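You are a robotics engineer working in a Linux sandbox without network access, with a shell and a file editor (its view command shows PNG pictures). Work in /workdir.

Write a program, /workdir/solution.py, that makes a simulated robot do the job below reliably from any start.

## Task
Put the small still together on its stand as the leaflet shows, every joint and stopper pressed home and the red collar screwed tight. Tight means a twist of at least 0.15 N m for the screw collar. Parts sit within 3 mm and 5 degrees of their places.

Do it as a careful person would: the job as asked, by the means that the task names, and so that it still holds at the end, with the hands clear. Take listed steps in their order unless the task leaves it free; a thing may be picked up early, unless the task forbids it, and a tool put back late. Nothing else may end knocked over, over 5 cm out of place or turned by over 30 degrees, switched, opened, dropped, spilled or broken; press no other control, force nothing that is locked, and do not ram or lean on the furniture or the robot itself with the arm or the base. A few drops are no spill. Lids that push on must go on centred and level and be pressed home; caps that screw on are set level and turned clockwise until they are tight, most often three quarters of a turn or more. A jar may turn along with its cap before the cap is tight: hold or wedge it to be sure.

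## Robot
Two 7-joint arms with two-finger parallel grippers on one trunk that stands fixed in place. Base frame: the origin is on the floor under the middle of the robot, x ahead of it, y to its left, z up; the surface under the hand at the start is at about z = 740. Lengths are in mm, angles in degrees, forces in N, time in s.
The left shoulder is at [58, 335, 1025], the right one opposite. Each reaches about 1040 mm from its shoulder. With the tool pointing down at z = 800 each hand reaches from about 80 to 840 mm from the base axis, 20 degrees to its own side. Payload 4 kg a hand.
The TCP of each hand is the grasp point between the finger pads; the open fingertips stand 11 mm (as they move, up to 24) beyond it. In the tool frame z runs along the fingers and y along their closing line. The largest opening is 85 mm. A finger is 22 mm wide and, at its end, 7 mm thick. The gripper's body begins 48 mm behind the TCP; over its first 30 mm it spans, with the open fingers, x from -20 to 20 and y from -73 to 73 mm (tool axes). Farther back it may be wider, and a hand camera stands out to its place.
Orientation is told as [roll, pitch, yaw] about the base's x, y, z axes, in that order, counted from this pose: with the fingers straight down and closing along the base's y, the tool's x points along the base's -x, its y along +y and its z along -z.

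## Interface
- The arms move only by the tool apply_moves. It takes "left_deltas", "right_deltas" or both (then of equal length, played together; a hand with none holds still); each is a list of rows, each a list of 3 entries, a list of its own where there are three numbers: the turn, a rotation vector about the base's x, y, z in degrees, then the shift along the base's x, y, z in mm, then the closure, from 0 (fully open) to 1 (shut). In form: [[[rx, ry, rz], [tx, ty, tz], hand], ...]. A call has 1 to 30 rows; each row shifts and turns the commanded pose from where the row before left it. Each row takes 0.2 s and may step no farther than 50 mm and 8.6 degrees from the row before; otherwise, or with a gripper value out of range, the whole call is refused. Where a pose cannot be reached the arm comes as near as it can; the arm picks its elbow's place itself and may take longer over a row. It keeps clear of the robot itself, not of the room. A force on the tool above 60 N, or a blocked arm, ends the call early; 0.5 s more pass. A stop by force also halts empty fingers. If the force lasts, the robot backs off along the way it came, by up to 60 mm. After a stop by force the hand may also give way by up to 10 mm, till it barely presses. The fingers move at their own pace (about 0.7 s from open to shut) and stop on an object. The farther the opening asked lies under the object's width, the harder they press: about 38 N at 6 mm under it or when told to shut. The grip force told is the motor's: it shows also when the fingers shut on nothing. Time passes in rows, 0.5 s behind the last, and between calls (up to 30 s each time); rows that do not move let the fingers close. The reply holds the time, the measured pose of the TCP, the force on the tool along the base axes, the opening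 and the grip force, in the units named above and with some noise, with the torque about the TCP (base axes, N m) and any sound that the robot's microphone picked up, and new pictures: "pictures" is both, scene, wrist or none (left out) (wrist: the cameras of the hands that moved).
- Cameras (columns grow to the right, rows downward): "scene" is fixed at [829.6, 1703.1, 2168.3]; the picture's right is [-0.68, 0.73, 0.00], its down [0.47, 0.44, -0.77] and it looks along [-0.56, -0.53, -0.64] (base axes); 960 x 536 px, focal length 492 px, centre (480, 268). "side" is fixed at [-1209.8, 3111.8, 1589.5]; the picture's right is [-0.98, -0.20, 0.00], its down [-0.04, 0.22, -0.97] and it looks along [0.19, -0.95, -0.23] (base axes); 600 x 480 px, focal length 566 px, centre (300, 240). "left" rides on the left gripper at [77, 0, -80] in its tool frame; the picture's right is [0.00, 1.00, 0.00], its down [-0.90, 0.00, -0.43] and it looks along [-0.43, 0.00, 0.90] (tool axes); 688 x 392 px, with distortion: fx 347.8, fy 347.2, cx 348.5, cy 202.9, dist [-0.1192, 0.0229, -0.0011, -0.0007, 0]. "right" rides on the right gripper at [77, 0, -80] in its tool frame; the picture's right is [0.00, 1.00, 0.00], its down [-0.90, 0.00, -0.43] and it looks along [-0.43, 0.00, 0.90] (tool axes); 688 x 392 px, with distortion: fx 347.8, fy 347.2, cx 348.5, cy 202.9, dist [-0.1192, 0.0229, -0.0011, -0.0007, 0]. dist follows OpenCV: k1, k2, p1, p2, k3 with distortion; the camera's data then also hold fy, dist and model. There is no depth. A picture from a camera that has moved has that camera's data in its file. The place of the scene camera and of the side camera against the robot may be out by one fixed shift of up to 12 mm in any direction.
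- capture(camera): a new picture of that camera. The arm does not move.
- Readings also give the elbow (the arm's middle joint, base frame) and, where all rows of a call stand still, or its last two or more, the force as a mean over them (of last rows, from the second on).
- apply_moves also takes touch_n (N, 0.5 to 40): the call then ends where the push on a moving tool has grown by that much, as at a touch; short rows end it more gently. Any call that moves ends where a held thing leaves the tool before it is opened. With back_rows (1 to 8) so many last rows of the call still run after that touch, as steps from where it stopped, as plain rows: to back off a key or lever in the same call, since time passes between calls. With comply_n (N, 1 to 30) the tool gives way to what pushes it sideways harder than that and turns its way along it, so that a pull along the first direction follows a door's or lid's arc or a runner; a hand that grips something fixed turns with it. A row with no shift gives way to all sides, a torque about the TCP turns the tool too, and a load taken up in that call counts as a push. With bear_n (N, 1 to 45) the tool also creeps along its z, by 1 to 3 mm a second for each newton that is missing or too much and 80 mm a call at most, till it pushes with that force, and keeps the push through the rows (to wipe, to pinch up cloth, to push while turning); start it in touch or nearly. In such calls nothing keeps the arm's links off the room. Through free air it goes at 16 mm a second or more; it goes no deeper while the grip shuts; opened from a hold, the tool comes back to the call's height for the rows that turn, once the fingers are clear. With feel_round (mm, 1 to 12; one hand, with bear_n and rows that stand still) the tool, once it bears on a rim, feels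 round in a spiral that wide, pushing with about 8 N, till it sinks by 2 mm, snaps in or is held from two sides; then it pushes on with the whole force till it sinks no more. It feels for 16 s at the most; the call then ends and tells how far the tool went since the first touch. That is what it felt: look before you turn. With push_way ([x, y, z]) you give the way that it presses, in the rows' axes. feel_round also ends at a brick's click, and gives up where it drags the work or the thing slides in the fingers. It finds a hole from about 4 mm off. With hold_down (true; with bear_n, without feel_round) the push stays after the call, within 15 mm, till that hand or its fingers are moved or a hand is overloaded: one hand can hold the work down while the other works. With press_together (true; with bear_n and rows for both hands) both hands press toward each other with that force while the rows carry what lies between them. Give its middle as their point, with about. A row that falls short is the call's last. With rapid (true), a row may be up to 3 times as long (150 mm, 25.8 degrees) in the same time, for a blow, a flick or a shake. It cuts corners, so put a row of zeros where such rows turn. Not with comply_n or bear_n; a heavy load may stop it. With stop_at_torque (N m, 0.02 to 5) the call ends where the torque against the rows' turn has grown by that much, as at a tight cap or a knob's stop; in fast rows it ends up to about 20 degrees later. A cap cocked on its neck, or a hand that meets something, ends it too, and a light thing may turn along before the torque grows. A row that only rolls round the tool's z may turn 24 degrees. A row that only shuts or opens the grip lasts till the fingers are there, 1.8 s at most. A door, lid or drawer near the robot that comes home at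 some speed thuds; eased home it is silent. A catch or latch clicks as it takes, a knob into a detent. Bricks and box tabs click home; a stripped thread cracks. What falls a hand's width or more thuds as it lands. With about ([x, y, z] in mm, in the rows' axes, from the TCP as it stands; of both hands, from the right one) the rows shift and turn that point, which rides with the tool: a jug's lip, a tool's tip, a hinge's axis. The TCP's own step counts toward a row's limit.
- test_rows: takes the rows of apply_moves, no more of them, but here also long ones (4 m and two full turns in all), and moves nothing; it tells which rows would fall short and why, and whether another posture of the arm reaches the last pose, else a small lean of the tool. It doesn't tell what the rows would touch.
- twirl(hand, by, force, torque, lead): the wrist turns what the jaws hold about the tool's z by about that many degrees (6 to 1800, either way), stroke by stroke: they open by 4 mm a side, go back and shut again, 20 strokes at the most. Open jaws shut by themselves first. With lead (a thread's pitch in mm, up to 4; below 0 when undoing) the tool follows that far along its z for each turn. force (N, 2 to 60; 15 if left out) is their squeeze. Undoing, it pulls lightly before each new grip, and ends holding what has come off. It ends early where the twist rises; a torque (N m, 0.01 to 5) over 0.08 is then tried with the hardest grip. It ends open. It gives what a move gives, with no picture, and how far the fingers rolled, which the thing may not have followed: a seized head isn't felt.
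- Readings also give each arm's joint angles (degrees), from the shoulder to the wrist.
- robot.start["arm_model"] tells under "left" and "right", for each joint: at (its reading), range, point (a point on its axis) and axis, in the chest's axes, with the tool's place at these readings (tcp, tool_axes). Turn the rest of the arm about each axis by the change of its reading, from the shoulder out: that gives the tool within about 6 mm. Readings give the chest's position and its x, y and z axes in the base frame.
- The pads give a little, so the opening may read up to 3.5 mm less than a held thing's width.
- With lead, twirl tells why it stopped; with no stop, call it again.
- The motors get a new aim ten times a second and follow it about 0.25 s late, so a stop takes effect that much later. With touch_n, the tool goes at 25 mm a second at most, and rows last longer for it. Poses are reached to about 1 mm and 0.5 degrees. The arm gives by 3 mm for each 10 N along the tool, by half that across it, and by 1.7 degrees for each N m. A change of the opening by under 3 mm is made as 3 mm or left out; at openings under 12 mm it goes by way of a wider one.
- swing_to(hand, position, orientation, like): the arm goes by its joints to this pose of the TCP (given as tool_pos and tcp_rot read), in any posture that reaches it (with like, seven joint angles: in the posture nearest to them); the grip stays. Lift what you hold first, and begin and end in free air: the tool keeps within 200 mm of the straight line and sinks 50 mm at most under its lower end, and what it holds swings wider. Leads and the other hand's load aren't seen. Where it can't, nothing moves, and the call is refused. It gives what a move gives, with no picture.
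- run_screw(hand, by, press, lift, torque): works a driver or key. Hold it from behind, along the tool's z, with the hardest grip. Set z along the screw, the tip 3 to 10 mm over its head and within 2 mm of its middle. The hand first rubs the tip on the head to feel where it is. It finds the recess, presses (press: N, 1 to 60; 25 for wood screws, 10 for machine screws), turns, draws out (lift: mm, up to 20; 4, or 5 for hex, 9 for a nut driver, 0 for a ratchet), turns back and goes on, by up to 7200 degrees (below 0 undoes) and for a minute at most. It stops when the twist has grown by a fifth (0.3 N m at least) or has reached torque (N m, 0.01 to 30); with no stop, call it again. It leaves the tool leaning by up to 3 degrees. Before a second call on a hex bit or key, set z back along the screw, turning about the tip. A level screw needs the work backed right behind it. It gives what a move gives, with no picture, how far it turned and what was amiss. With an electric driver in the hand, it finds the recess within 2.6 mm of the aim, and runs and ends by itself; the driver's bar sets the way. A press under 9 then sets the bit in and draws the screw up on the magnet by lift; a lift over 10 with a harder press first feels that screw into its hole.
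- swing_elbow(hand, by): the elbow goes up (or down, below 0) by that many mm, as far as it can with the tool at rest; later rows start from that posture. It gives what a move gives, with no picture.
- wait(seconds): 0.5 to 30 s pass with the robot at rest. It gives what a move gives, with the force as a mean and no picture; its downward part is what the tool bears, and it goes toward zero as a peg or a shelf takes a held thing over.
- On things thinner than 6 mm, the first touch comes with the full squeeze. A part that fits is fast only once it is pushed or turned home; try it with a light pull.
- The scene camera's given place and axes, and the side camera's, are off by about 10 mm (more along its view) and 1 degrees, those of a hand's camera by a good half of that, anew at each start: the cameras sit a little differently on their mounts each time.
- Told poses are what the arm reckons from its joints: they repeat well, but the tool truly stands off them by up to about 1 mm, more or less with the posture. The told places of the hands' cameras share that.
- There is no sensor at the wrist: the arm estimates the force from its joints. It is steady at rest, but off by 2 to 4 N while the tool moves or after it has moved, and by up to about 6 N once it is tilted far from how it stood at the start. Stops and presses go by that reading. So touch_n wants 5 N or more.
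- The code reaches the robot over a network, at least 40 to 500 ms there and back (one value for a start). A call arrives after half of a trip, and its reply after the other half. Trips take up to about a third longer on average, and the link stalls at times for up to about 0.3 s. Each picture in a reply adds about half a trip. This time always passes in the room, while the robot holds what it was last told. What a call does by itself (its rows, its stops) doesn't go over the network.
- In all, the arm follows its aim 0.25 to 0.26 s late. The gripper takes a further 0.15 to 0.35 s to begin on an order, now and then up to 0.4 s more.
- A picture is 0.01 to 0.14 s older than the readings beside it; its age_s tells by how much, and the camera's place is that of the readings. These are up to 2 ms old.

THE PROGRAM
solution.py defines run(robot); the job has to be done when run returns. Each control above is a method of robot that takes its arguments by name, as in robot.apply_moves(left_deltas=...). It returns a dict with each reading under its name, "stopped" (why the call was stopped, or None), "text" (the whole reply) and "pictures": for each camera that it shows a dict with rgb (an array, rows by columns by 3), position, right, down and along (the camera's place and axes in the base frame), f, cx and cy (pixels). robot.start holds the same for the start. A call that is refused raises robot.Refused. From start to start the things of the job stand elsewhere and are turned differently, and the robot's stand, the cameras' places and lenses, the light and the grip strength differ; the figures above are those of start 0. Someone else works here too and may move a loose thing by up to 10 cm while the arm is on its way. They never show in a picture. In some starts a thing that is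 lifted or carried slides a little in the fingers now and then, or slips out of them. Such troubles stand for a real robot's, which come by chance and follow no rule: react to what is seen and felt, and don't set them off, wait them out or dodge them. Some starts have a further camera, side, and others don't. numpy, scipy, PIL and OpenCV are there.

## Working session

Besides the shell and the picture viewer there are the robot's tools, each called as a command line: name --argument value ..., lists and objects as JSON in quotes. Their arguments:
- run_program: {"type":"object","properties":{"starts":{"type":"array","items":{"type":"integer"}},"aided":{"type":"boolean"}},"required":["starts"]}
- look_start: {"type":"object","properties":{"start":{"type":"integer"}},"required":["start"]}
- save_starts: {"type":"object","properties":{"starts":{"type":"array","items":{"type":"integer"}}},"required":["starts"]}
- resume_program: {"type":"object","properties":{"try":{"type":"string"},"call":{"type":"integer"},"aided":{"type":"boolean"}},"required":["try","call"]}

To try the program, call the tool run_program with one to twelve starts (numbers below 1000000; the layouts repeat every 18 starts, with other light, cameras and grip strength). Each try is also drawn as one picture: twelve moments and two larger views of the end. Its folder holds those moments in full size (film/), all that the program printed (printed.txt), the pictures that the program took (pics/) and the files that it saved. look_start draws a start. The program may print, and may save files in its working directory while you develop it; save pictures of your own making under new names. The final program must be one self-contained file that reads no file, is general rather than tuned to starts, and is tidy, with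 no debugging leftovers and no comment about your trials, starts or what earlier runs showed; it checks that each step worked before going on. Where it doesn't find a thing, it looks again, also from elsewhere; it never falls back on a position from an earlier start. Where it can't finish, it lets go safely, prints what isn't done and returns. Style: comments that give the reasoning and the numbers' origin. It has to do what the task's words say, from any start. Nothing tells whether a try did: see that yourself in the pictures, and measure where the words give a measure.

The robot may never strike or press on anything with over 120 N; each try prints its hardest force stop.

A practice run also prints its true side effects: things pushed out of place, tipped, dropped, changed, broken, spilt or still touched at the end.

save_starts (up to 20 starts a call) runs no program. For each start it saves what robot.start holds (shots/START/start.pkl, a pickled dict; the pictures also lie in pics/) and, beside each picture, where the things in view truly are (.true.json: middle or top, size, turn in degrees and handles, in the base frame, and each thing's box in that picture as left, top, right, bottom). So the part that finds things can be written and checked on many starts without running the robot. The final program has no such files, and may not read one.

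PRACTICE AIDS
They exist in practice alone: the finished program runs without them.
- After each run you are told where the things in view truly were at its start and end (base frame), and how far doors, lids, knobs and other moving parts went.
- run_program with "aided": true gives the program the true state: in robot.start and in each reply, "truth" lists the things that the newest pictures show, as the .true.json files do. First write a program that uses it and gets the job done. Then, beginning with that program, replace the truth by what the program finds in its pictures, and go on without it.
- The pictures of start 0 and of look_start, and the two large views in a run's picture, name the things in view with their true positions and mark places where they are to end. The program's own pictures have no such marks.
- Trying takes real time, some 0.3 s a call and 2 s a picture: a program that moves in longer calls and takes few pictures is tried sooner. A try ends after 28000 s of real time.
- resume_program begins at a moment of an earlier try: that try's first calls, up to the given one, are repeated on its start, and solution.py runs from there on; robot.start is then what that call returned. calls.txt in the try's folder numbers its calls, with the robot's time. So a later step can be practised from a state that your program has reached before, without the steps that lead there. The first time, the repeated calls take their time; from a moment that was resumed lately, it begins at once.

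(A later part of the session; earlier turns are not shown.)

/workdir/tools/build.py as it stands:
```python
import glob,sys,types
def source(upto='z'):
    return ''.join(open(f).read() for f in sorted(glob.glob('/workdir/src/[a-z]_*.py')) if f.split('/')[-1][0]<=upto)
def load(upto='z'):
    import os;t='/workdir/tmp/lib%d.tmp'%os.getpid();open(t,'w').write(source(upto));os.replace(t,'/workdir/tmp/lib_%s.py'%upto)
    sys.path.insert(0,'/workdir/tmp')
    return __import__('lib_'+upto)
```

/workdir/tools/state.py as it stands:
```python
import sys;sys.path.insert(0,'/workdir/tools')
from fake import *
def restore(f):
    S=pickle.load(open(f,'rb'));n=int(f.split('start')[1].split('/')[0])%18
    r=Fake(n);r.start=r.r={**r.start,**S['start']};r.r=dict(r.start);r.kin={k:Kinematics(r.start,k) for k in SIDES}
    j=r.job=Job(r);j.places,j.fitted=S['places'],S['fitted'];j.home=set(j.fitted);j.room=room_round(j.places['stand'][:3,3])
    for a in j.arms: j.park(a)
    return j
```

```bash
cd /workdir && cat tmp/dbg.py; ls runs | tail -30; tail -40 runs/017_start60/say.txt
```

```text
import pickle,time,re,base64,zlib
TRUE={"heating block":"heating block","cork mat":"cork mat","flask":"boiling flask","cooling block":"cooling block","column":"fractionating column","receiver":"graduated receiver","gauze":"copper gauze roll","adaptor":"vent adaptor","sleeve":"lagging sleeve","condenser":"coil condenser","drying tube":"drying tube","bridge":"still bridge","plug":"vent plug","bush":"sealing bush","stopper":"joint stopper","collar":"screw collar","thermometer":"stem thermometer"}
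TRUTH={};CALLS=[0];JOB=[];START={};CLOCK=[0];FINE=False
np.set_printoptions(precision=1,suppress=True,linewidth=200)
def say(*a):
    t=' '.join('%.2f'%x if isinstance(x,(float,np.floating)) else re.sub(r'\s+',' ',str(x)).replace('[ ','[').replace('-0. ','0 ').replace('. ',' ').replace('.]',']') for x in a if x is not None)
    with open('say.txt','a') as f: f.write('%d %s%s\n'%(CALLS[0],t,'' if t[0]==' ' else ' @%d'%CLOCK[0]))
def off(name,T):
    t=TRUTH.get(TRUE.get(name))
    if t: return 'err%s t%s'%(carry(T,[PARTS[name].middle])[0]-t['centre'],t.get('tilt'))
class Spy:
    def __init__(s,r): s.r=r;s.start={**START,**r.start};s.Refused=r.Refused
    def __getattr__(s,n):
        def f(**k):
            try: r=getattr(s.r,n)(**k)
            except s.r.Refused as e: say('  refused',n,str(e));raise
            CALLS[0]+=1;CLOCK[0]=r.get('clock',CLOCK[0])
            tr=r.get('truth') or []
            for t in (tr['things'] if isinstance(tr,dict) else tr): TRUTH[t['name']]=t
            odd=[l for l in r['text'].split('\n') if l and not re.match(r'(left|right)[_ ]|clock|chest|taken|stops so far|stopped in row \d+ \(\w+ hand\): the force on the tool changed by as',l)]
            if odd and n!='capture' and n!='twirl': say('  note',' | '.join(odd)[:200])
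            with open('text.txt','a') as f: f.write('#%d %s %s\n%s\n'%(CALLS[0],n,{a:b for a,b in k.items() if 'deltas' not in a and a not in('position','orientation','like')},r['text']))
            return r
        return f
_view=Arm.view
def view(self):
    v=_view(self)
    if JOB:
        j=JOB[0];v.call=CALLS[0]
        pickle.dump(dict(side=self.side,lens=v.lens,told=v.told,gap=v.gap,grey=self.eye.grey,mount=self.eye.mount,shift=self.eye.shift,places=dict(j.places),fitted=list(j.fitted),truth=dict(TRUTH),jpg=cv2.imencode('.jpg',v.rgb,[1,96,cv2.IMWRITE_JPEG_SAMPLING_FACTOR,cv2.IMWRITE_JPEG_SAMPLING_FACTOR_444])[1],
            arms=[(a.T,a.q,a.gap,a.holds,a.grip) for a in j.arms]),open('v%04d.pkl'%CALLS[0],'wb'))
    return v
Arm.view=view
_press=Arm.press
def press(self,force,give,step=3.0):
    out,z0,rows=[],self.T[2,3],self.rows
    def logged(*a,**k):
        r=rows(*a,**k);out.append('%.1f:%.0f'%(self.T[2,3]-z0,self.force[2]));side.append(self.force[:2]);return r
    self.rows,side=logged,[]
    try: return _press(self,force,give,1.5 if FINE else step)
    finally: del self.rows;say('  press',' '.join(out),side[-2] if len(side)>1 else None)
Arm.press=press
def wrap_log(name):
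    f=getattr(Job,name)
    def g(self,*a,**k):
        before=dict(self.places);r=f(self,*a,**k)
        ch=[n for n in PARTS if (n in before)!=(n in self.places) or n in before and np.abs(before[n]-self.places[n]).max()>0.01]
        def bad(n):
            t=TRUTH.get(TRUE[n]);return not t or np.linalg.norm(carry(self.places[n],[PARTS[n].middle])[0]-t['centre'])>3.5
        if len(ch)>8: ch=[n for n in ch if n not in self.places or TRUTH and bad(n)]
        say(name,[x for x in a if isinstance(x,str)],'; '.join('%s %s'%(n,'%s t%d %s'%(carry(self.places[n],[PARTS[n].middle])[0].round(),angle_between(self.places[n][:3,2],Z),off(n,self.places[n]) or '') if n in self.places else 'gone') for n in ch),'missing',sorted(self.missing()));return r
    setattr(Job,name,g)
wrap_log('take_stock');wrap_log('inspect')
_advance=Job.advance
def advance(self,step):
    if not any(a.holds for a in self.arms):
        pickle.dump(dict(start={k:v for k,v in START.items() if k!='pictures' and k!='truth'},places=self.places,fitted=self.fitted,arms=[(a.eye.mount,a.eye.shift,a.eye.grey,a.lag,a.closure) for a in self.arms],calls=CALLS[0]),open('s%04d.pkl'%CALLS[0],'wb'))
    return _advance(self,step)
Job.advance=advance
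_init=Job.__init__
def init(self,robot): _init(self,robot);JOB.append(self)
Job.__init__=init
_run=run
def run(robot):
    import traceback
    if 'RESUME' in globals():
        S=pickle.loads(zlib.decompress(base64.b64decode(RESUME[min(RESUME,key=lambda t:abs(t-robot.start['clock']))])));START.update(S['start']);CALLS[0]=S['calls']
        K=Kinematics.__init__;Kinematics.__init__=lambda s,start,side:K(s,S['start'],side)
        def prepare(self):
            self.places,self.fitted=S['places'],S['fitted'];self.room=room_round(self.places['stand'][:3,3]);self.unfound=self.missing();self.home=set(self.fitted)
            for a,x in zip(self.arms,S['arms']): a.eye.mount,a.eye.shift,a.eye.grey,a.lag,a.closure=x
            for a in self.arms: a.set_gap(OPEN*(1-a.closure))
            if 'patch' in globals(): patch(self)
        Job.prepare=prepare;_do=Job.do;Job.do=lambda s,step:None if step.name in s.home else _do(s,step)
    else: START.update(robot.start)
    try: _run(Spy(robot))
    except Exception: say(traceback.format_exc()[-700:]);print(traceback.format_exc()[-300:])
    print('cpu',round(time.process_time()),'calls',CALLS[0],'fitted',len(JOB[0].fitted))
015_start28
015_start31
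015_start32
015_start33
015_start34
015_start35
016_start37
016_start38
016_start39
016_start40
016_start41
016_start43
016_start45
016_start46
016_start50
016_start51
016_start52
016_start53
017_start54
017_start55
017_start56
017_start57
017_start58
017_start60
017_start61
017_start62
017_start63
017_start65
017_start69
017_start70
823  after 0.72 [0.4 -2.4 6.3] 0.53 err[-0.4 -0.1 -1.4] t0
840  after 0.84 [0 -1.9 7.5] 0.45 err[-0.7 0.3 -0.2] t0 0.85 0.91 err[-0.7 0.3 -0.2] t0
840  over left 4.23 0.00 13.05
847  holder bridge right 4.08 30.00 [-6 0 61.5] 24.60 [-1 0 0]
856  grip 24.40 [0.7 -1.6 3.5]
857  collar 0.66 [0.3 -0.5 -0.1] err[-0.4 -0.2 -0.3] t0
861  twirl [-0.2 0.3 -2.2] 450.00 4 [0.3 0.3 3 ]
865  twirl [-0.5 1.1 -5.2] 450.00 4 [0.8 -0.4 2.7]
869  twirl [0.1 0 -7 ] 197.00 4 the twist at the wrist rose to the torque asked for [0.7 -1 2.9]
871  twirl [0.3 0 -7.2] 2.00 2 the twist at the wrist rose to the torque asked for [1.4 -1 2.6]
875 thermometer right True 1.56 [594.3 122.3 1002.8] 45.00 tilts 30.00 30.00 @1863
882  seen 0.67 [[0.2 0.4 0.3]] err[-0.1 1.1 -0.2] t0
884  seen 0.77 [[-0.1 -0.1 0 ]] err[-0.1 1 -0.5] t0
886  grip 6.00 5.40 [-0.5 -1.1 3.4]
900  mouth 0.65 [0.1 -2.4 -0.4]
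900  held 0.70 [-0.2 0 0 0.3 -0.1 2.3] 0.72 [-0.6 -0.1 0 0.5 -0.6 2.3]
900  -> 0.72 err[-0.8 -0.2 1.7] t0
907  low 2.70 [0.5 -0.4 8.5]
910  after 0.63 [-1.1 -4.5 5 ] 2.60 err[-1.4 0.1 4.2] t0
927  after 0.61 [-0.5 -2.3 0.7] 0.44 err[-1 -0.4 0 ] t0 0.55 0.17 err[-1 -0.4 2 ] t0
942  still 0.66 [0.6 -1.2 1.2] err[-1.1 0.1 -0.7] t1 0.72 [0.2 -2.6 -1.4] err[-1.5 -0.3 -0.5] t0 0.79 [0.2 -2.8 0.1] err[-0.5 -0.5 -0.7] t0
942  true up -2.69 0.50
942  holder bridge left 0.55 3.69 [61.1 0 51.5] 12.00 [-1 0 0]
952  grip 24.40 [0.3 -1.2 0.1]
964  still 0.68 [1.1 -2.2 1 ] err[-0.6 0.1 -0.9] t1 0.74 [0.4 -2.9 -1.5] err[-1.3 -0.6 -0.6] t0 0.81 [-0.2 -3.1 0 ] err[-0.9 0.2 -0.7] t0
964  true up -2.97 0.92
964  holder bridge left 0.48 3.69 [61.1 0 51.5] 12.00 [-1 0 0]
970  grip 24.40 [-1.1 -0.7 -0.3]
983  still 0.64 [1.3 -2 1.3] err[-0.4 0.3 -0.6] t1 0.73 [0.6 -2.6 -1.1] err[-1.1 -0.3 -0.2] t0 0.80 [-0.3 -2.6 0.2] err[-1 -0.3 -0.6] t0
983  true up -2.58 0.98
983  holder bridge left 0.57 3.69 [61.1 0 51.5] 12.00 [-1 0 0]
990  grip 24.40 [-1 -1.8 -0.2]
1002  still 0.69 [1.2 -2.2 0.8] err[-0.5 0.1 -1 ] t1 0.77 [0.7 -2.9 -1.7] err[-1 0.3 -0.9] t0 0.76 [-0.3 -3.1 0 ] err[-1 0.1 -0.7] t1
1002  true up -3.05 0.65
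1002  holder bridge left 0.46 3.69 [61.1 0 51.5] 12.00 [-1 0 0]
1009  grip 24.40 [-1.3 -0.6 -0.5]
1022  still 0.69 [1.3 -1.8 1.1] err[-0.4 0.5 -0.7] t1 0.75 [1 -2.4 -1.4] err[-0.7 -0.2 -0.5] t0 0.80 [-0.2 -2.7 0.1] err[-0.9 -0.4 -0.6] t0
1022  true up -2.57 0.41
1022  holder bridge left 0.58 3.69 [61.1 0 51.5] 12.00 [-1 0 0]
1028  grip 24.40 [-1.3 -1.1 0.2]
```

```bash
cd /workdir && cat tools/fake.py tmp/t1.py tmp/t10.py tools/mk.py
```

```text
"A robot without physics or pictures, to catch errors in the planning and bookkeeping."
import sys;sys.path.insert(0,'/workdir/tools')
import os
os.environ['OPENBLAS_NUM_THREADS']='1'
import build,pickle,time,numpy as np,re
np.set_printoptions(precision=1,suppress=True,linewidth=200)
L=build.load('x');globals().update({k:v for k,v in vars(L).items() if k[0]!='_'})
VERBOSE='-v' in sys.argv
def say(*a):
    if VERBOSE or not str(a[0]).startswith('  ') or 'cornered' in str(a[0]): print(' '.join('%.1f'%x if isinstance(x,(float,np.floating)) else str(x) for x in a if x is not None),flush=True)
L.say=say;L.off=lambda *a:None
class Fake:
    class Refused(Exception): pass
    def __init__(s,n):
        s.start=pickle.load(open(f'/workdir/shots/{n}/start.pkl','rb'));s.r=dict(s.start);s.kin={k:Kinematics(s.start,k) for k in SIDES};s.t=0;s.calls=0;s.pics=0;s.job=None;s.width={k:0 for k in SIDES}
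        for k in SIDES: s.put(k,np.array(s.r[k+'_joint angles']))
    def put(s,k,q):
        T=s.kin[k].forward(q)[0];s.r.update({k+'_joint angles':q,k+'_tool_pos':T[:3,3],k+'_tcp_rot':told_angles(T),'stopped':None,'text':''});s.calls+=1;return dict(s.r)
    def swing_to(s,hand,position,orientation,like):
        T=pose(Rotation.from_euler('xyz',orientation,degrees=True).as_matrix()@TOOL_DOWN,position);q=s.kin[hand].follow(np.array(like),T)[0]
        s.t+=1.2+np.abs(q-s.r[hand+'_joint angles']).max()/28;return s.put(hand,q)
    def apply_moves(s,left_deltas=None,right_deltas=None,**o):
        k='left' if left_deltas else 'right';q=np.array(s.r[k+'_joint angles']);T=s.kin[k].forward(q)[0];assert len(left_deltas or right_deltas)<=30
        for r,t,c in left_deltas or right_deltas:
            assert np.linalg.norm(t)<=50 and np.linalg.norm(r)<=8.6
            T=pose(turn(r)@T[:3,:3],T[:3,3]+t);q,ok=s.kin[k].follow(q,T);s.t+=0.2
            if not ok: print('!! row falls short',k,q)
        g=85*(1-c)
        if g>s.width[k]+1 and s.job.arms[k=='right'].holds is None and s.r[k+'_finger_gap']==s.width[k]: s.width[k]=0
        s.r[k+'_finger_gap']=max(g,s.width[k]);s.t+=0.7;return s.put(k,q)
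    def twirl(s,hand,**k): return {**s.put(hand,np.array(s.r[hand+'_joint angles'])),'stopped':'twist','fingers rolled':3,'strokes':1}
def poses_of(n):
    return dict(pickle.load(open('/workdir/tmp/poses2.pkl','rb'))[n])
def play(n):
    r=Fake(n);j=r.job=Job(r);F=poses_of(n)
    j.places={k:(at_rest(k,T,F['stand'][2,3]) if k in PARTS else T) for k,T in F.items() if T is not None};j.room=room_round(F['stand'][:3,3])
    def view(a): r.pics+=1;return type('V',(),{'eye':a.eye})
    Arm.view=view;L.best_fit=lambda shape,T,*a,**k:(T,0.8);Arm.press=lambda a,*x:setattr(a,"heard",a.heard+1)
    lower=Job.lower
    def l2(arm,T,*a,**k):
        h=lower(j,arm,T,*a,**k)
        if h<0: arm.move(T);h=0
        return h
    j.lower=l2;j.get_to_know=lambda:None;j.inspect=lambda name:None
    pick=Job.pick
    def p2(s,name,move):
        move.arm.set_gap(move.grasp.opening);r.width[move.arm.side]=move.grasp.width
        try: pick(s,name,move)
        except Trouble: r.width[move.arm.side]=0;raise
    sg=Arm.set_gap
    def th(names,arms,*o):
        def sg2(a,gap):
            sg(a,gap)
        plan=Planner.move
        def mv(pl,*a,**k):
            m=plan(pl,*a,**k)
            if m: j._m=m
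            return m
        Planner.move=mv
        def sg2(a,gap):
            if hasattr(j,'_m') and a is j._m.arm and gap<j._m.grasp.width: r.width[a.side]=j._m.grasp.width
            sg(a,gap)
        Arm.set_gap=sg2
        try: return Job.take_hold(j,names,arms,*o)
        finally: Planner.move=plan;Arm.set_gap=sg;j.__dict__.pop('_m',None)
    j.take_hold=th
    rel=Job.release
    def r2(arm,opening):
        r.width[arm.side]=0;rel(j,arm,opening)
    j.release=r2
    j.pick=lambda name,move:p2(j,name,move)
    return r,j
if __name__=='__main__':
  for n in [int(a) for a in sys.argv[1:] if a[0]!='-']:
    r,j=play(n);t0=time.time();print('== layout',n);j.prepare()
    for st in STEPS:
        try: j.do(st)
        except Trouble as e:
            print('!!',st.name,repr(e));j.places[st.name]=j.seat(st);j.fitted.append(st.name)
            for a in j.arms: a.holds=None;r.width[a.side]=0
    for err in (pose(p=(0,-2.5,0)),'turn',None):
        def meas(name,T,*a,**k):
            if err is None: return T,0.8
            if isinstance(err,str): return (shifted(T,3*X) if name=='plug' else T),0.8
            return err@T,0.8
        j.measure=meas
        try: print('true_up',j.true_up())
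        except Trouble as e: print('!! true_up',repr(e))
    j.stand_back()
    print('robot %.0f s, %d calls, %d pics, cpu %.0f'%(r.t,r.calls,r.pics,time.time()-t0))
import sys;sys.path.insert(0,'/workdir/tools')
from common import *
np.set_printoptions(precision=1)
def row(T,st,names):
    return ' '.join('%s %d,%d,%d t%s;'%(n[:4],*(np.array(T[TRUE[n]]['centre'])-st-(x,y,0)),T[TRUE[n]].get('tilt')) for n,x,y in names)
for s in map(int,sys.argv[2:]):
    fs=sorted(glob.glob(f'runs/{sys.argv[1]}_start{s}/v*.pkl'))
    D=[pickle.load(open(f,'rb')) for f in fs]
    p=D[-1]['places']['stand'][:3,3];st=np.array([round((p[0]-545)/50)*50+545,round((p[1]-12)/50)*50+12,0])
    print(s,st,p)
    for upto in ('drying tube','bridge','plug','bush','stopper','collar','thermometer'):
        dd=[x for x in D if x['fitted'][-1:]==[upto]]
        if dd: print('   %-7s'%upto[:7],row(dd[-1]['truth'],st,[(n,x,y) for n,x,y in [('heating block',0,60),('flask',0,60),('column',0,60),('cooling block',0,-60),('receiver',0,-60),('condenser',7,-60),('bridge',0,0),('collar',0,60),('stopper',0,-60),('plug',0,-105)] if n in dd[-1]['fitted']]))
import sys;sys.path.insert(0,'/workdir/tools')
from state import *
j=restore('/workdir/runs/017_start70/s0243.pkl');r=j.arms[0].robot
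txt=open('/workdir/runs/017_start70/text.txt').read().split('#244 ')[0].split('#243 ')[1];print(txt)
import ast
for a in j.arms:
    q=np.array(ast.literal_eval(re.search(a.side+r'_joint angles: (.*)',txt)[1]));a.note(r.put(a.side,q));a.gap=float(re.search(a.side+r'_finger_gap: (.*)',txt)[1])
Lf,a=j.arms
for n,s in dict(room=j.room,things=j.things(),other=Lf.solids()).items(): print(n,a.room(a.q,s),a.link_room(a.q,s),np.argmin(a.rooms(a.q,s)))
print(a.kin.slack(a.q),a.q)
pickle.dump((Lf.q,a.q),open('/workdir/tmp/q70.pkl','wb'))
"mk.py [extra files] [state.pkl ...]"
import sys,os,base64,zlib;sys.path.insert(0,'/workdir/tools')
import build
R={}
for f in sys.argv[1:]:
    if f.endswith('.pkl'):
        n=int(f[-8:-4]);t=[float(l.split()[1]) for l in open(os.path.dirname(f)+'/calls.txt') if l.split()[0]==str(n)][0]
        R[t]=base64.b64encode(zlib.compress(open(f,'rb').read()))
src=build.source('z')+''.join(open(f).read() for f in sys.argv[1:] if f.endswith('.py'))+('RESUME=%r\n'%R if R else '')
compile(src,'solution.py','exec');open('/workdir/solution.py','w').write(src)
```

```bash
cd /workdir && awk '/^#947 /,/^#954 /' runs/017_start60/text.txt | grep -v -E "right_|chest|elbow|joint" | head -120; tail -25 runs/017_start61/say.txt | cut -c1-220;  tail -25 runs/017_start54/say.txt | cut -c1-220
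```

```text
#947 swing_to {'hand': 'left'}
clock: 2029.4
left_tool_pos: [508.8, 277.9, 1345.5]
left_tcp_rot: [-12.8, 19.6, 116.7]
left_wrist_force: [-0.4, -1.3, -2.0]
left_torque: [0.15, -0.18, 0.03]
left_finger_gap: 24.4
left_grip_force: 0.0
#948 swing_to {'hand': 'left'}
clock: 2031.8
left_tool_pos: [623.1, 101.8, 1281.6]
left_tcp_rot: [-23.7, 23.1, 104.2]
left_wrist_force: [-1.2, -0.4, -2.0]
left_torque: [0.04, -0.22, 0.22]
left_finger_gap: 24.4
left_grip_force: 0.0
#949 swing_to {'hand': 'left'}
clock: 2033.5
left_tool_pos: [594.5, 64.2, 1060.9]
left_tcp_rot: [-0.2, 3.7, 89.9]
left_wrist_force: [0.9, -0.7, -0.9]
left_torque: [0.12, 0.2, 0.15]
left_finger_gap: 24.4
left_grip_force: 0.0
#950 apply_moves {'touch_n': 10}
clock: 2037.3
left_tool_pos: [595.0, 62.1, 1026.8]
left_tcp_rot: [0.1, 3.4, 90.0]
left_wrist_force: [0.3, -1.0, -0.5]
left_torque: [0.23, 0.02, -0.03]
left_finger_gap: 24.4
left_grip_force: 0.0
stopped in row 16 (left hand): the force on the tool changed by as much as was asked; the commanded pose now lies on the row's line, as far along as the tool got
#951 apply_moves {'touch_n': 10}
clock: 2039.0
left_tool_pos: [595.4, 62.0, 1026.8]
left_tcp_rot: [-0.1, 3.4, 90.1]
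left_wrist_force: [-0.1, -0.1, 0.0]
left_torque: [0.09, -0.04, -0.07]
left_finger_gap: 24.4
left_grip_force: 0.1
stopped in row 5 (left hand): the force on the tool changed by as much as was asked; the commanded pose now lies on the row's line, as far along as the tool got
#952 apply_moves {'touch_n': 10}
clock: 2040.6
left_tool_pos: [594.9, 61.6, 1026.9]
left_tcp_rot: [0.0, 3.6, 89.7]
left_wrist_force: [0.3, -1.2, 0.1]
left_torque: [0.15, 0.13, -0.05]
left_finger_gap: 24.4
left_grip_force: 0.1
stopped in row 5 (left hand): the force on the tool changed by as much as was asked; the commanded pose now lies on the row's line, as far along as the tool got
#953 apply_moves {}
clock: 2041.5
left_tool_pos: [595.0, 61.7, 1027.1]
left_tcp_rot: [0.0, 3.8, 89.7]
left_wrist_force: [0.3, -1.2, -0.1]
left_mean force: [0.29, -1.09, 0.08]
left_torque: [0.14, 0.14, -0.05]
left_finger_gap: 24.4
left_grip_force: 0.1
#954 apply_moves {}
898  over left 2.96 0.00 12.91
902  holder bridge right 4.08 30.00 [-6 0 61.5] 24.60 [-1 0 0]
911  grip 24.30 [-0.3 -0.5 -1 ]
912  collar 0.71 [0.5 -0.4 0 ] err[-0.2 -0.5 0.7] t1
916  twirl [-0.1 0.1 -2.3] 450.00 4 [0.7 -0.3 -1.6]
920  twirl [0.5 1.1 -5.9] 450.00 4 [1.5 0.9 -2.3]
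924  twirl [0.1 0.4 -7.9] 223.00 4 the twist at the wrist rose to the torque asked for [-0.2 0.4 -1.5]
928  twirl [0 -0.6 -8.1] 2.00 2 the twist at the wrist rose to the torque asked for [1.2 0.4 -2.2]
932 thermometer right True 1.92 [595.5 122 1002.8] 45.00 tilts 30.00 30.00 @2201
938  seen 0.65 [[0.2 -0.3 0.1]] err[0.4 -0.9 -0.4] t0
940  seen 0.75 [[-0.2 -0.1 -0.2]] err[0.2 -1.1 -0.7] t0
942  grip 6.10 5.40 [0.9 -0.2 -2.8]
958  mouth 0.64 [0 -1.3 -0.1]
958  held 0.60 [0.2 0.1 0 -0.1 1.6 2.5] 0.63 [0.5 0.2 0 -0.2 2.1 2.5]
958  -> 0.62 err[0 0.6 1.4] t0
966  low 3.30 [1 0.3 -1.7]
970  after 0.61 [0.3 -2.7 0.3] 0.23 err[0.7 -0.9 -0.4] t1
983  still 0.62 [0.6 -1.3 0.8] err[1.1 -0.2 -1.1] t0 0.63 [-0.7 -2.5 -1.6] err[0.8 -0.4 -0.7] t1 0.78 [-0.2 -2.1 0.4] err[0.3 -0.1 -0.3] t1
983  true up -2.30 1.71
983  holder bridge left 0.61 3.69 [50 0 49.3] 12.00 [-1 0 0]
992  grip 13.10 [1.5 0.1 -1.8]
1009  still 0.60 [0.2 -2.3 1.3] err[0.7 -1.3 -0.6] t1 0.23 [-0.9 -3.6 -0.9] err[0.6 -1.6 0 ] t1 0.72 [-0.2 -3 0.8] err[0.3 -1 0.1] t1
1021  still 0.57 [0.5 -2.4 1 ] err[1 -1.3 -0.8] t1 0.20 [-0.8 -3.3 0.3] err[0.7 -1.3 1.2] t1 0.64 [-0.4 -2.7 0.8] err[0.1 -0.7 0.1] t1
1031  still 0.57 [0.3 -2.2 1.7] err[0.8 -1.2 -0.2] t1 0.17 [-0.7 -3 0.3] err[0.8 -1 1.2] t1 0.69 [-0.2 -3 0.4] err[0.3 -0.9 -0.3] t1
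1040  still 0.58 [0.2 -2.2 1.6] err[0.7 -1.2 -0.3] t1 0.16 [-0.7 -2.8 0.1] err[0.8 -0.7 1 ] t1 0.70 [-0.2 -3.4 0.4] err[0.3 -1.3 -0.3] t1
926  held 0.58 [-0.1 0.1 0 1 0.3 3.3] 0.60 [-1.7 0.8 0 0.3 -1.2 3.5]
926  -> 0.57 err[-0.5 0.6 2.7] t0
934  low 3.12 [0 2.3 0.4]
937  after 0.73 [-0.9 -2.4 4.9] 0.12 err[-0.4 0.6 4.2] t1
950  after 0.59 [0 -2.4 3.8] 0.33 err[0.2 0.9 3.1] t1 0.61 0.47 err[0.3 0.9 2.9] t1
960  still 0.73 [1.9 -2.3 2.6] err[0.2 0.8 0.7] t3 0.51 [0.3 -2.7 -0.4] err[-0.4 0.3 0.5] t1 0.76 [0.2 -3 1.3] err[-0.5 1.1 0.6] t1
960  true up -2.83 2.05
960  holder bridge right 0.23 11.31 [57.9 0 51.3] 12.00 [-1 0 0]
967  grip 13.20 [-0.9 1 2.1]
983  still 0.71 [1.3 -2.2 2.5] err[-0.3 0.8 0.6] t3 0.35 [-0.4 -1.9 -0.4] err[-1.1 1.2 0.5] t1 0.78 [-0.5 -2.4 1.1] err[-0.1 0.7 0.4] t1
983  true up -2.12 2.23
983  holder bridge right 0.23 11.31 [57.9 0 51.3] 12.00 [-1 0 0]
990  grip 13.20 [-1.5 0.7 0.3]
1006  still 0.71 [1.6 -2.2 2.5] err[0 0.8 0.6] t2 0.45 [0.1 -2 -0.5] err[-0.6 1.1 0.4] t1 0.80 [-0.2 -2.3 1.4] err[0.1 0.7 0.7] t1
1006  true up -2.14 1.98
1006  holder bridge right 0.23 11.31 [57.9 0 51.3] 12.00 [-1 0 0]
1010  grip 13.20 [-1.8 -0.5 -1.1]
1027  still 0.69 [1.6 -2.2 2.6] err[-0.1 0.8 0.7] t3 0.36 [-0.3 -1.7 -0.3] err[-0.9 1.4 0.6] t1 0.79 [-0.3 -2.4 1.2] err[0 0.6 0.5] t1
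1027  true up -2.07 2.30
1027  holder bridge right 0.23 11.31 [57.9 0 51.3] 12.00 [-1 0 0]
1034  grip 13.20 [-0.6 0.4 0.8]
1050  still 0.70 [1.7 -2.4 2.3] err[0 0.7 0.4] t3 0.47 [-0.4 -1.9 -0.5] err[-1.1 1.2 0.4] t1 0.76 [-0.4 -2.2 1.3] err[-0.1 0.8 0.6] t1
1050  true up -2.04 2.64
1050  holder bridge right 0.24 11.31 [57.9 0 51.3] 12.00 [-1 0 0]
1054  grip 13.20 [-2.1 2.1 0.9]
```

```bash
cd /workdir && timeout 300 python tmp/t1.py 017 54 58 60 61 62 63 65 69 | cut -c1-250; cat runs/017_start60/printed.txt | head; ls runs/017_start60 | grep -v -E "^[vs][0-9]+"
```

```text
54 [545  12   0] [545.3  13.  740. ]
   drying  heat 0,0,782 t0; flas 1,0,817 t0; colu 1,0,913 t0; cool 0,0,789 t0; rece 0,-1,818 t2; cond -1,-7,926 t3;
   bridge  heat 0,0,782 t0; flas 0,0,817 t0; colu 0,-1,913 t0; cool 0,0,789 t0; rece 0,-1,818 t0; cond 0,-1,926 t0; brid 0,-2,1000 t0;
   plug    heat 0,0,782 t0; flas 0,-1,817 t0; colu 0,-2,913 t0; cool 0,0,789 t0; rece 0,1,818 t0; cond 0,-1,926 t1; brid 0,-2,1000 t0; plug 1,-3,943 t6;
   bush    heat 0,0,782 t0; flas 0,-1,817 t0; colu 0,-1,913 t0; cool 0,0,789 t0; rece 0,1,818 t0; cond 0,-1,926 t1; brid 0,-1,1000 t0; plug 1,-2,943 t5;
   stopper heat 0,0,782 t0; flas 0,0,817 t1; colu 0,-1,913 t1; cool 0,0,789 t0; rece 0,0,818 t1; cond 0,-1,926 t1; brid 0,-2,1000 t1; stop 1,-2,1017 t1; plug 2,-2,943 t4;
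   collar  heat 0,0,782 t0; flas 1,-1,817 t1; colu 1,-1,913 t1; cool 0,0,789 t0; rece 0,0,818 t1; cond 0,-1,926 t1; brid 1,-2,1000 t1; coll 1,-3,1041 t1; stop 1,-2,1017 t1; plug 2,-2,943 t3;
   thermom heat 0,0,782 t0; flas 0,0,817 t1; colu 0,-1,913 t1; cool 0,0,789 t0; rece 0,0,818 t1; cond 0,-1,926 t1; brid 0,-2,1000 t1; coll 0,-2,1041 t1; stop 1,-2,1017 t1; plug 2,-2,943 t3;
58 [545  62   0] [544.2  62.1 740. ]
   drying  heat 0,0,782 t0; flas 0,0,817 t0; colu 0,0,913 t0; cool 0,0,789 t0; rece 0,-1,819 t3; cond 1,-7,926 t3;
   bridge  heat 0,0,782 t0; flas 0,0,817 t0; colu 0,-1,913 t0; cool 0,0,789 t0; rece 0,0,818 t0; cond 0,-1,926 t1; brid 0,-2,1000 t0;
   plug    heat 0,0,782 t0; flas 0,-1,817 t0; colu 0,-1,913 t0; cool 0,0,789 t0; rece 0,1,818 t0; cond 0,-1,926 t1; brid 0,-1,1000 t0; plug -1,-1,943 t0;
   bush    heat 0,0,782 t0; flas 0,-1,817 t0; colu 0,-1,913 t0; cool 0,0,789 t0; rece 0,1,818 t0; cond 0,-1,926 t1; brid 0,-1,1000 t0; plug -1,-1,943 t0;
   stopper heat 0,0,782 t0; flas 0,0,817 t1; colu 0,-1,913 t1; cool 0,0,789 t0; rece 0,0,818 t0; cond 1,-1,926 t1; brid 1,-2,1000 t1; stop 1,-2,1017 t1; plug 0,-1,943 t0;
   collar  heat 0,0,782 t0; flas 1,-1,817 t0; colu 1,-1,913 t1; cool 0,0,789 t0; rece 0,0,818 t1; cond 0,-2,926 t1; brid 0,-2,1000 t1; coll 1,-3,1041 t1; stop 0,-2,1017 t1; plug 0,-2,943 t1;
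   thermom heat 0,0,782 t0; flas 0,0,817 t1; colu 0,-1,913 t1; cool 0,0,789 t0; rece 0,0,818 t0; cond 0,-1,926 t1; brid 0,-2,1000 t1; coll 0,-2,1041 t1; stop -1,-2,1017 t1; plug 0,-1,943 t0;
60 [595  62   0] [594.3  62.3 740. ]
   drying  heat 0,0,782 t0; flas 0,0,817 t0; colu 0,0,913 t0; cool 0,0,789 t0; rece 0,-1,819 t3; cond 1,-7,926 t3;
   bridge  heat 0,0,782 t0; flas 0,0,817 t0; colu 0,0,913 t0; cool 0,0,789 t0; rece 0,1,818 t0; cond 0,0,926 t0; brid 0,0,1000 t0;
   plug    heat 0,0,782 t0; flas 0,-1,817 t0; colu 0,-1,913 t0; cool 0,0,789 t0; rece 0,1,818 t0; cond 0,-1,926 t1; brid 0,-1,1000 t0; plug 1,-1,943 t1;
   bush    heat 0,0,782 t0; flas 0,-1,817 t0; colu 0,-1,913 t0; cool 0,0,789 t0; rece 0,1,818 t0; cond 0,-1,926 t1; brid 0,-1,1000 t0; plug 1,-1,943 t1;
   stopper heat 0,0,782 t0; flas 0,0,817 t1; colu 0,-1,913 t1; cool 0,0,789 t0; rece 0,0,818 t0; cond 0,-1,926 t1; brid 0,-2,1000 t1; stop 1,-2,1017 t1; plug 1,-1,943 t1;
   collar  heat 0,0,782 t0; flas 0,-1,817 t0; colu 0,-1,913 t0; cool 0,0,789 t0; rece 0,0,818 t0; cond 0,-1,926 t1; brid 0,-2,1000 t0; coll 0,-2,1041 t0; stop 1,-2,1017 t0; plug 1,-1,943 t1;
   thermom heat 0,0,782 t0; flas 0,-1,817 t0; colu 0,-2,913 t0; cool 0,0,789 t0; rece 0,0,818 t1; cond 1,-1,926 t1; brid 1,-2,1000 t0; coll 0,-2,1041 t0; stop 1,-2,1017 t0; plug 1,-2,943 t1;
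61 [595  62   0] [595.5  62.1 740. ]
   drying  heat 0,0,782 t0; flas 0,1,817 t0; colu 0,1,913 t0; cool 0,1,789 t0; rece 0,-1,819 t3; cond 0,-7,926 t3;
   bridge  heat 0,0,782 t0; flas 1,0,817 t0; colu 1,0,913 t0; cool 0,1,789 t0; rece 0,1,818 t0; cond 0,0,926 t1; brid 0,-1,1000 t0;
   plug    heat 0,0,782 t0; flas 0,0,817 t0; colu 0,-1,913 t0; cool 0,1,789 t0; rece 0,1,818 t0; cond 0,-1,926 t1; brid 0,-2,1000 t1; plug 0,-1,943 t1;
   bush    heat 0,0,782 t0; flas 0,0,817 t0; colu 0,-1,913 t0; cool 0,1,789 t0; rece 0,1,818 t0; cond 0,-1,926 t1; brid 0,-1,1000 t0; plug 0,-1,943 t1;
   stopper heat 0,0,782 t0; flas 0,1,817 t1; colu 0,0,913 t1; cool 0,1,789 t0; rece 0,0,818 t0; cond 0,0,926 t0; brid 0,-1,1000 t1; stop 0,-2,1017 t1; plug 0,0,943 t0;
   collar  heat 0,0,782 t0; flas 0,0,817 t1; colu 0,-1,913 t1; cool 0,1,789 t0; rece 0,0,818 t0; cond 0,-1,926 t1; brid 0,-2,1000 t1; coll 0,-2,1041 t1; stop 0,-2,1017 t1; plug 1,-1,943 t1;
   thermom heat 0,0,782 t0; flas 0,0,817 t1; colu 0,-1,913 t1; cool 0,1,789 t0; rece 0,0,818 t0; cond 0,-1,926 t1; brid 0,-2,1000 t1; coll 0,-2,1041 t1; stop -1,-2,1017 t1; plug 0,-1,943 t1;
62 [545  12   0] [545.7  11.7 740. ]
   drying  heat 0,0,782 t0; flas 1,0,817 t0; colu 1,0,913 t0; cool 0,0,789 t0; rece 0,-1,819 t3; cond 2,-8,926 t4;
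   bridge  heat 0,0,782 t0; flas 1,0,817 t0; colu 1,0,913 t0; cool 0,0,789 t0; rece 0,1,818 t0; cond 0,0,926 t0; brid 0,0,1000 t0;
   plug    heat 0,0,782 t0; flas 0,-1,817 t0; colu 0,-1,913 t0; cool 0,0,789 t0; rece 0,1,818 t0; cond 0,-1,926 t1; brid 1,-2,1000 t0; plug 1,-2,942 t0;
   bush    heat 0,0,782 t0; flas 1,-1,817 t0; colu 1,-1,913 t0; cool 0,0,789 t0; rece 0,1,818 t0; cond 0,-1,926 t1; brid 1,-2,1000 t0; plug 1,-1,943 t0;
   stopper heat 0,0,782 t0; flas 0,0,817 t1; colu 0,-1,913 t1; cool 0,0,789 t0; rece 0,0,818 t1; cond 1,-1,926 t1; brid 0,-1,1000 t1; stop 1,-1,1048 t1; plug 1,-1,943 t0;
   collar  heat 0,0,782 t0; flas 1,0,817 t1; colu 0,-1,913 t1; cool 0,0,789 t0; rece 0,0,818 t1; cond 0,-1,926 t1; brid 0,-2,1000 t1; coll 0,-3,1041 t1; stop 0,-2,1017 t1; plug 1,-1,943 t0;
   thermom heat 0,0,782 t0; flas 0,0,817 t1; colu 1,-1,913 t1; cool 0,0,789 t0; rece 0,0,818 t1; cond 0,-1,926 t1; brid 0,-2,1000 t1; coll 1,-2,1041 t1; stop 0,-2,1017 t1; plug 1,-1,943 t0;
63 [595 -38   0] [594.5 -37.6 740. ]
   drying  heat 0,0,782 t0; flas 0,0,817 t0; colu 0,0,913 t0; cool 0,0,789 t0; rece 0,1,818 t0; cond 0,-1,926 t1;
   bridge  heat 0,0,782 t0; flas 0,0,817 t0; colu 0,0,913 t0; cool 0,0,789 t0; rece 0,1,818 t0; cond 0,0,926 t0; brid -1,-1,1000 t0;
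   plug    heat 0,0,782 t0; flas 0,0,817 t0; colu 0,0,913 t0; cool 0,0,789 t0; rece 0,1,818 t0; cond 0,0,926 t1; brid 0,-1,1000 t0; plug -1,-1,943 t1;
   bush    heat 0,0,782 t0; flas 0,0,817 t0; colu 0,0,913 t0; cool 0,0,789 t0; rece 0,1,818 t0; cond 0,0,926 t1; brid 0,-1,1000 t0; plug -1,-1,943 t1;
   stopper heat 0,0,782 t0; flas 0,0,817 t1; colu 0,-1,913 t1; cool 0,0,789 t0; rece 0,1,818 t0; cond 0,0,926 t1; brid 0,-2,1000 t1; stop 0,-2,1017 t1; plug -1,0,943 t0;
   collar  heat 0,0,782 t0; flas 0,-1,817 t0; colu 0,-2,913 t1; cool 0,0,789 t0; rece 0,0,818 t1; cond 0,-1,926 t1; brid 0,-3,1000 t1; coll 0,-3,1041 t1; stop 0,-3,1017 t1; plug 0,-2,943 t1;
   thermom heat 0,0,782 t0; flas 0,0,817 t0; colu 0,0,913 t0; cool 0,0,789 t0; rece 0,0,818 t0; cond 0,0,926 t1; brid 0,-1,1000 t0; coll 1,-1,1041 t0; stop -1,-1,1017 t0; plug -1,-1,943 t0;
65 [595 -38   0] [595. -37. 740.]
   drying  heat 0,1,782 t0; flas 0,1,817 t0; colu 0,1,913 t0; cool 0,1,789 t0; rece 0,-1,819 t3; cond 1,-7,926 t3;
   bridge  heat 0,1,782 t0; flas 0,1,817 t0; colu 0,0,913 t0; cool 0,1,789 t0; rece 0,1,818 t0; cond 0,0,926 t0; brid 1,-1,1000 t0;
   plug    heat 0,0,782 t0; flas 0,0,817 t0; colu 0,-1,913 t0; cool 0,1,789 t0; rece 0,1,818 t0; cond 0,-1,926 t1; brid 0,-1,1000 t0; plug 1,-1,943 t0;
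   bush    heat 0,0,782 t0; flas 0,-1,817 t0; colu 0,-1,913 t0; cool 0,1,789 t0; rece 0,1,818 t0; cond 0,-1,926 t1; brid 0,-1,1000 t0; plug 1,-1,943 t0;
   stopper heat 0,1,782 t0; flas 0,1,817 t1; colu 0,0,913 t1; cool 0,1,789 t0; rece 0,0,818 t0; cond 0,0,926 t1; brid 0,-1,1000 t1; stop 0,-1,1017 t1; plug 1,-1,943 t0;
   collar  heat 0,0,782 t0; flas 0,-1,817 t1; colu 0,-1,913 t1; cool 0,0,789 t0; rece 0,0,818 t1; cond 0,-2,926 t1; brid 0,-2,1000 t1; coll 1,-3,1041 t1; stop 0,-2,1017 t1; plug 1,-2,943 t0;
   thermom heat 0,0,782 t0; flas 0,1,817 t0; colu 0,0,913 t0; cool 0,0,789 t0; rece 0,0,818 t0; cond 0,-1,926 t0; brid 0,-1,1000 t0; coll 0,-1,1041 t0; stop 0,-1,1017 t0; plug 1,-1,943 t0;
69 [595 -38   0] [595.8 -37.  740. ]
   drying  heat 0,0,782 t0; flas 1,0,817 t0; colu 1,0,913 t0; cool 0,0,789 t0; rece 0,-1,819 t3; cond 0,-9,926 t5;
   bridge  heat 0,0,782 t0; flas 1,0,817 t0; colu 1,0,913 t0; cool 0,0,789 t0; rece 1,0,818 t0; cond 1,0,926 t1; brid 1,-1,1000 t0;
   plug    heat 0,0,782 t0; flas 1,0,817 t1; colu 1,-1,913 t1; cool 0,0,789 t0; rece 0,-1,818 t0; cond 0,-1,926 t1; brid 1,-2,1000 t1; plug 3,-2,943 t3;
   bush    heat 0,0,782 t0; flas 1,0,817 t0; colu 1,-1,913 t0; cool 0,0,789 t0; rece 0,-1,818 t0; cond 0,-1,926 t1; brid 1,-2,1000 t0; plug 3,-2,943 t3;
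   stopper heat 0,0,782 t0; flas 1,0,817 t1; colu 0,-1,913 t1; cool 0,0,789 t0; rece 0,-1,818 t0; cond 0,-1,926 t0; brid 0,-2,1000 t1; stop 0,-2,1017 t1; plug 3,-2,943 t3;
   collar  heat 0,0,782 t0; flas 1,-1,817 t1; colu 1,-2,913 t1; cool 0,0,789 t0; rece 1,-1,818 t0; cond 1,-1,926 t1; brid 1,-3,1000 t1; coll 1,-3,1041 t1; stop 1,-3,1017 t1; plug 3,-2,943 t2;
   thermom heat 0,0,782 t0; flas 1,0,817 t0; colu 1,0,913 t0; cool 0,0,789 t0; rece 1,-1,818 t0; cond 1,-1,926 t0; brid 1,-1,1000 t0; coll 1,-1,1041 t1; stop 1,-1,1017 t0; plug 3,-2,943 t2;
Stopped, since the still wasn't seen to stand true. Not done: .
cpu 142 calls 1033 fitted 17
calls.txt
film
film.png
pics
printed.txt
say.txt
solution.py
text.txt
```

```bash
cd /workdir && awk '/^#950 /,/^#951 /' runs/017_start60/text.txt; awk '/^#967 /,/^#971 /' runs/017_start60/text.txt | grep -E "^#|left_tool|left_tcp|left_wrist|left_torque|stopped"; ls runs/017_start60/film; sed -n 945,955p runs/017_start60/calls.txt | cut -c1-200; for s in 58 62 63 65 69; do grep -E "holder bridge|true up" -A1 runs/017_start$s/say.txt | tail -12 | cut -c1-120; done
```

```text
#950 apply_moves {'touch_n': 10}
clock: 2037.3
left_tool_pos: [595.0, 62.1, 1026.8]
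left_tcp_rot: [0.1, 3.4, 90.0]
left_wrist_force: [0.3, -1.0, -0.5]
left_torque: [0.23, 0.02, -0.03]
left_finger_gap: 24.4
left_grip_force: 0.0
left_joint angles: [24.3, 41.1, -1.4, 50.0, -2.2, 87.5, 64.7]
left_elbow: [314.0, 220.9, 1342.0]
right_tool_pos: [340.9, -368.8, 1099.6]
right_tcp_rot: [-0.2, -0.2, 135.1]
right_wrist_force: [0.6, 0.8, 2.1]
right_torque: [-0.21, 0.05, 0.1]
right_finger_gap: 18.1
right_grip_force: 0.0
right_joint angles: [-102.5, 11.6, -106.1, 98.9, 11.0, 84.5, -49.9]
right_elbow: [29.9, -404.0, 1438.1]
left joints allow a turn about the tool's z of: [120.0, -260.0]
chest position: [0.0, 0.0, 1024.8]
chest axes: [[1.0, 0.0, 0.0], [0.0, 1.0, 0.0], [0.0, 0.0, 1.0]]
stopped in row 16 (left hand): the force on the tool changed by as much as was asked; the commanded pose now lies on the row's line, as far along as the tool got
#951 apply_moves {'touch_n': 10}
#967 swing_to {'hand': 'left'}
left_tool_pos: [594.6, 63.7, 1061.2]
left_tcp_rot: [0.2, 3.6, 89.7]
left_wrist_force: [-0.1, -0.2, -0.8]
left_torque: [0.06, -0.05, 0.01]
#968 apply_moves {'touch_n': 10}
left_tool_pos: [595.6, 61.3, 1026.7]
left_tcp_rot: [-0.2, 3.3, 90.2]
left_wrist_force: [-1.3, -0.7, -0.9]
left_torque: [0.21, -0.08, 0.13]
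stopped in row 16 (left hand): the force on the tool changed by as much as was asked; the commanded pose now lies on the row's line, as far along as the tool got
#969 apply_moves {'touch_n': 10}
left_tool_pos: [595.3, 61.0, 1027.1]
left_tcp_rot: [-0.2, 3.7, 89.8]
left_wrist_force: [-0.6, -0.1, -0.4]
left_torque: [0.08, -0.21, -0.05]
stopped in row 5 (left hand): the force on the tool changed by as much as was asked; the commanded pose now lies on the row's line, as far along as the tool got
#970 apply_moves {'touch_n': 10}
left_tool_pos: [595.2, 61.0, 1026.9]
left_tcp_rot: [-0.4, 3.6, 89.9]
left_wrist_force: [-1.1, -0.7, -0.3]
left_torque: [0.19, -0.02, 0.01]
stopped in row 5 (left hand): the force on the tool changed by as much as was asked; the commanded pose now lies on the row's line, as far along as the tool got
#971 apply_moves {}
00_0s.png
01_54s.png
02_105s.png
03_210s.png
04_335s.png
05_518s.png
06_797s.png
07_985s.png
08_1215s.png
09_1497s.png
10_1857s.png
11_2210s.png
945 2023.9 s swing_to
946 2026.8 s swing_to
947 2029.4 s swing_to
948 2031.8 s swing_to
949 2033.5 s swing_to
950 2037.3 s apply_moves
951 2039.0 s apply_moves
952 2040.6 s apply_moves
953 2041.5 s apply_moves
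954 2043.4 s apply_moves
955 2046.2 s swing_to
--
1075  true up -2.12 1.13
1075  holder bridge left 0.22 3.69 [50 0 49.3] 12.00 [-1 0 0]
1083  grip 13.20 [1.1 0.2 1.3]
--
1099  true up -2.38 0.66
1099  holder bridge left 0.22 3.69 [50 0 49.3] 12.00 [-1 0 0]
1106  grip 13.20 [-0.6 0.4 0.6]
--
1122  true up -1.92 1.27
1122  holder bridge left 0.22 3.69 [50 0 49.3] 12.00 [-1 0 0]
1129  grip 13.20 [-0.4 -0.5 0.4]
--
1024  true up -1.88 2.71
1024  holder bridge right 0.23 11.31 [57.9 0 51.3] 12.00 [-1 0 0]
1028  grip 13.20 [0.6 0.9 2.7]
--
1044  true up -1.96 1.06
1044  holder bridge right 0.23 11.31 [57.9 0 51.3] 12.00 [-1 0 0]
1048  grip 13.20 [-0.8 1.5 1.6]
--
1061  true up -1.99 2.61
1061  holder bridge right 0.22 11.31 [57.9 0 51.3] 12.00 [-1 0 0]
1065  grip 13.20 [1.2 2.1 3 ]
--
884  true up -1.64 -0.21
884  holder bridge right 0.18 11.31 [57.9 0 51.3] 12.00 [-1 0 0]
888  grip 13.30 [-1.6 -0.1 0 ]
--
903  true up -1.67 -0.58
903  holder bridge right 0.18 11.31 [57.9 0 51.3] 12.00 [-1 0 0]
907  grip 13.30 [-1.9 0.2 -0.1]
--
921  true up -2.06 -0.62
921  holder bridge right 0.18 11.31 [57.9 0 51.3] 12.00 [-1 0 0]
925  grip 13.30 [-1.1 -0.8 1.8]
--
1007  true up -3.16 2.00
1007  holder bridge right 0.18 11.31 [57.9 0 51.3] 12.00 [-1 0 0]
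1013  grip 13.30 [-1.6 0.5 0.5]
--
1030  true up -2.44 0.97
1030  holder bridge right 0.19 11.31 [57.9 0 51.3] 12.00 [-1 0 0]
1038  grip 13.30 [-0.4 -1.3 -0.5]
--
1068  true up -2.37 1.74
1068  holder bridge right 0.19 11.31 [57.9 0 51.3] 12.00 [-1 0 0]
1072  grip 13.30 [-0.3 0 -0.6]
--
981  true up -1.63 2.97
981  holder bridge right 0.19 11.31 [57.9 0 51.3] 12.00 [-1 0 0]
985  grip 13.20 [0 -2.7 -1.2]
--
1001  true up -2.53 3.58
1001  holder bridge right 0.19 11.31 [57.9 0 51.3] 12.00 [-1 0 0]
1009  grip 13.20 [0.4 -1.2 -1 ]
--
1025  true up -1.74 4.18
1025  holder bridge right 0.19 11.31 [57.9 0 51.3] 12.00 [-1 0 0]
1033  grip 13.20 [-0.2 -1.6 -0.2]
```

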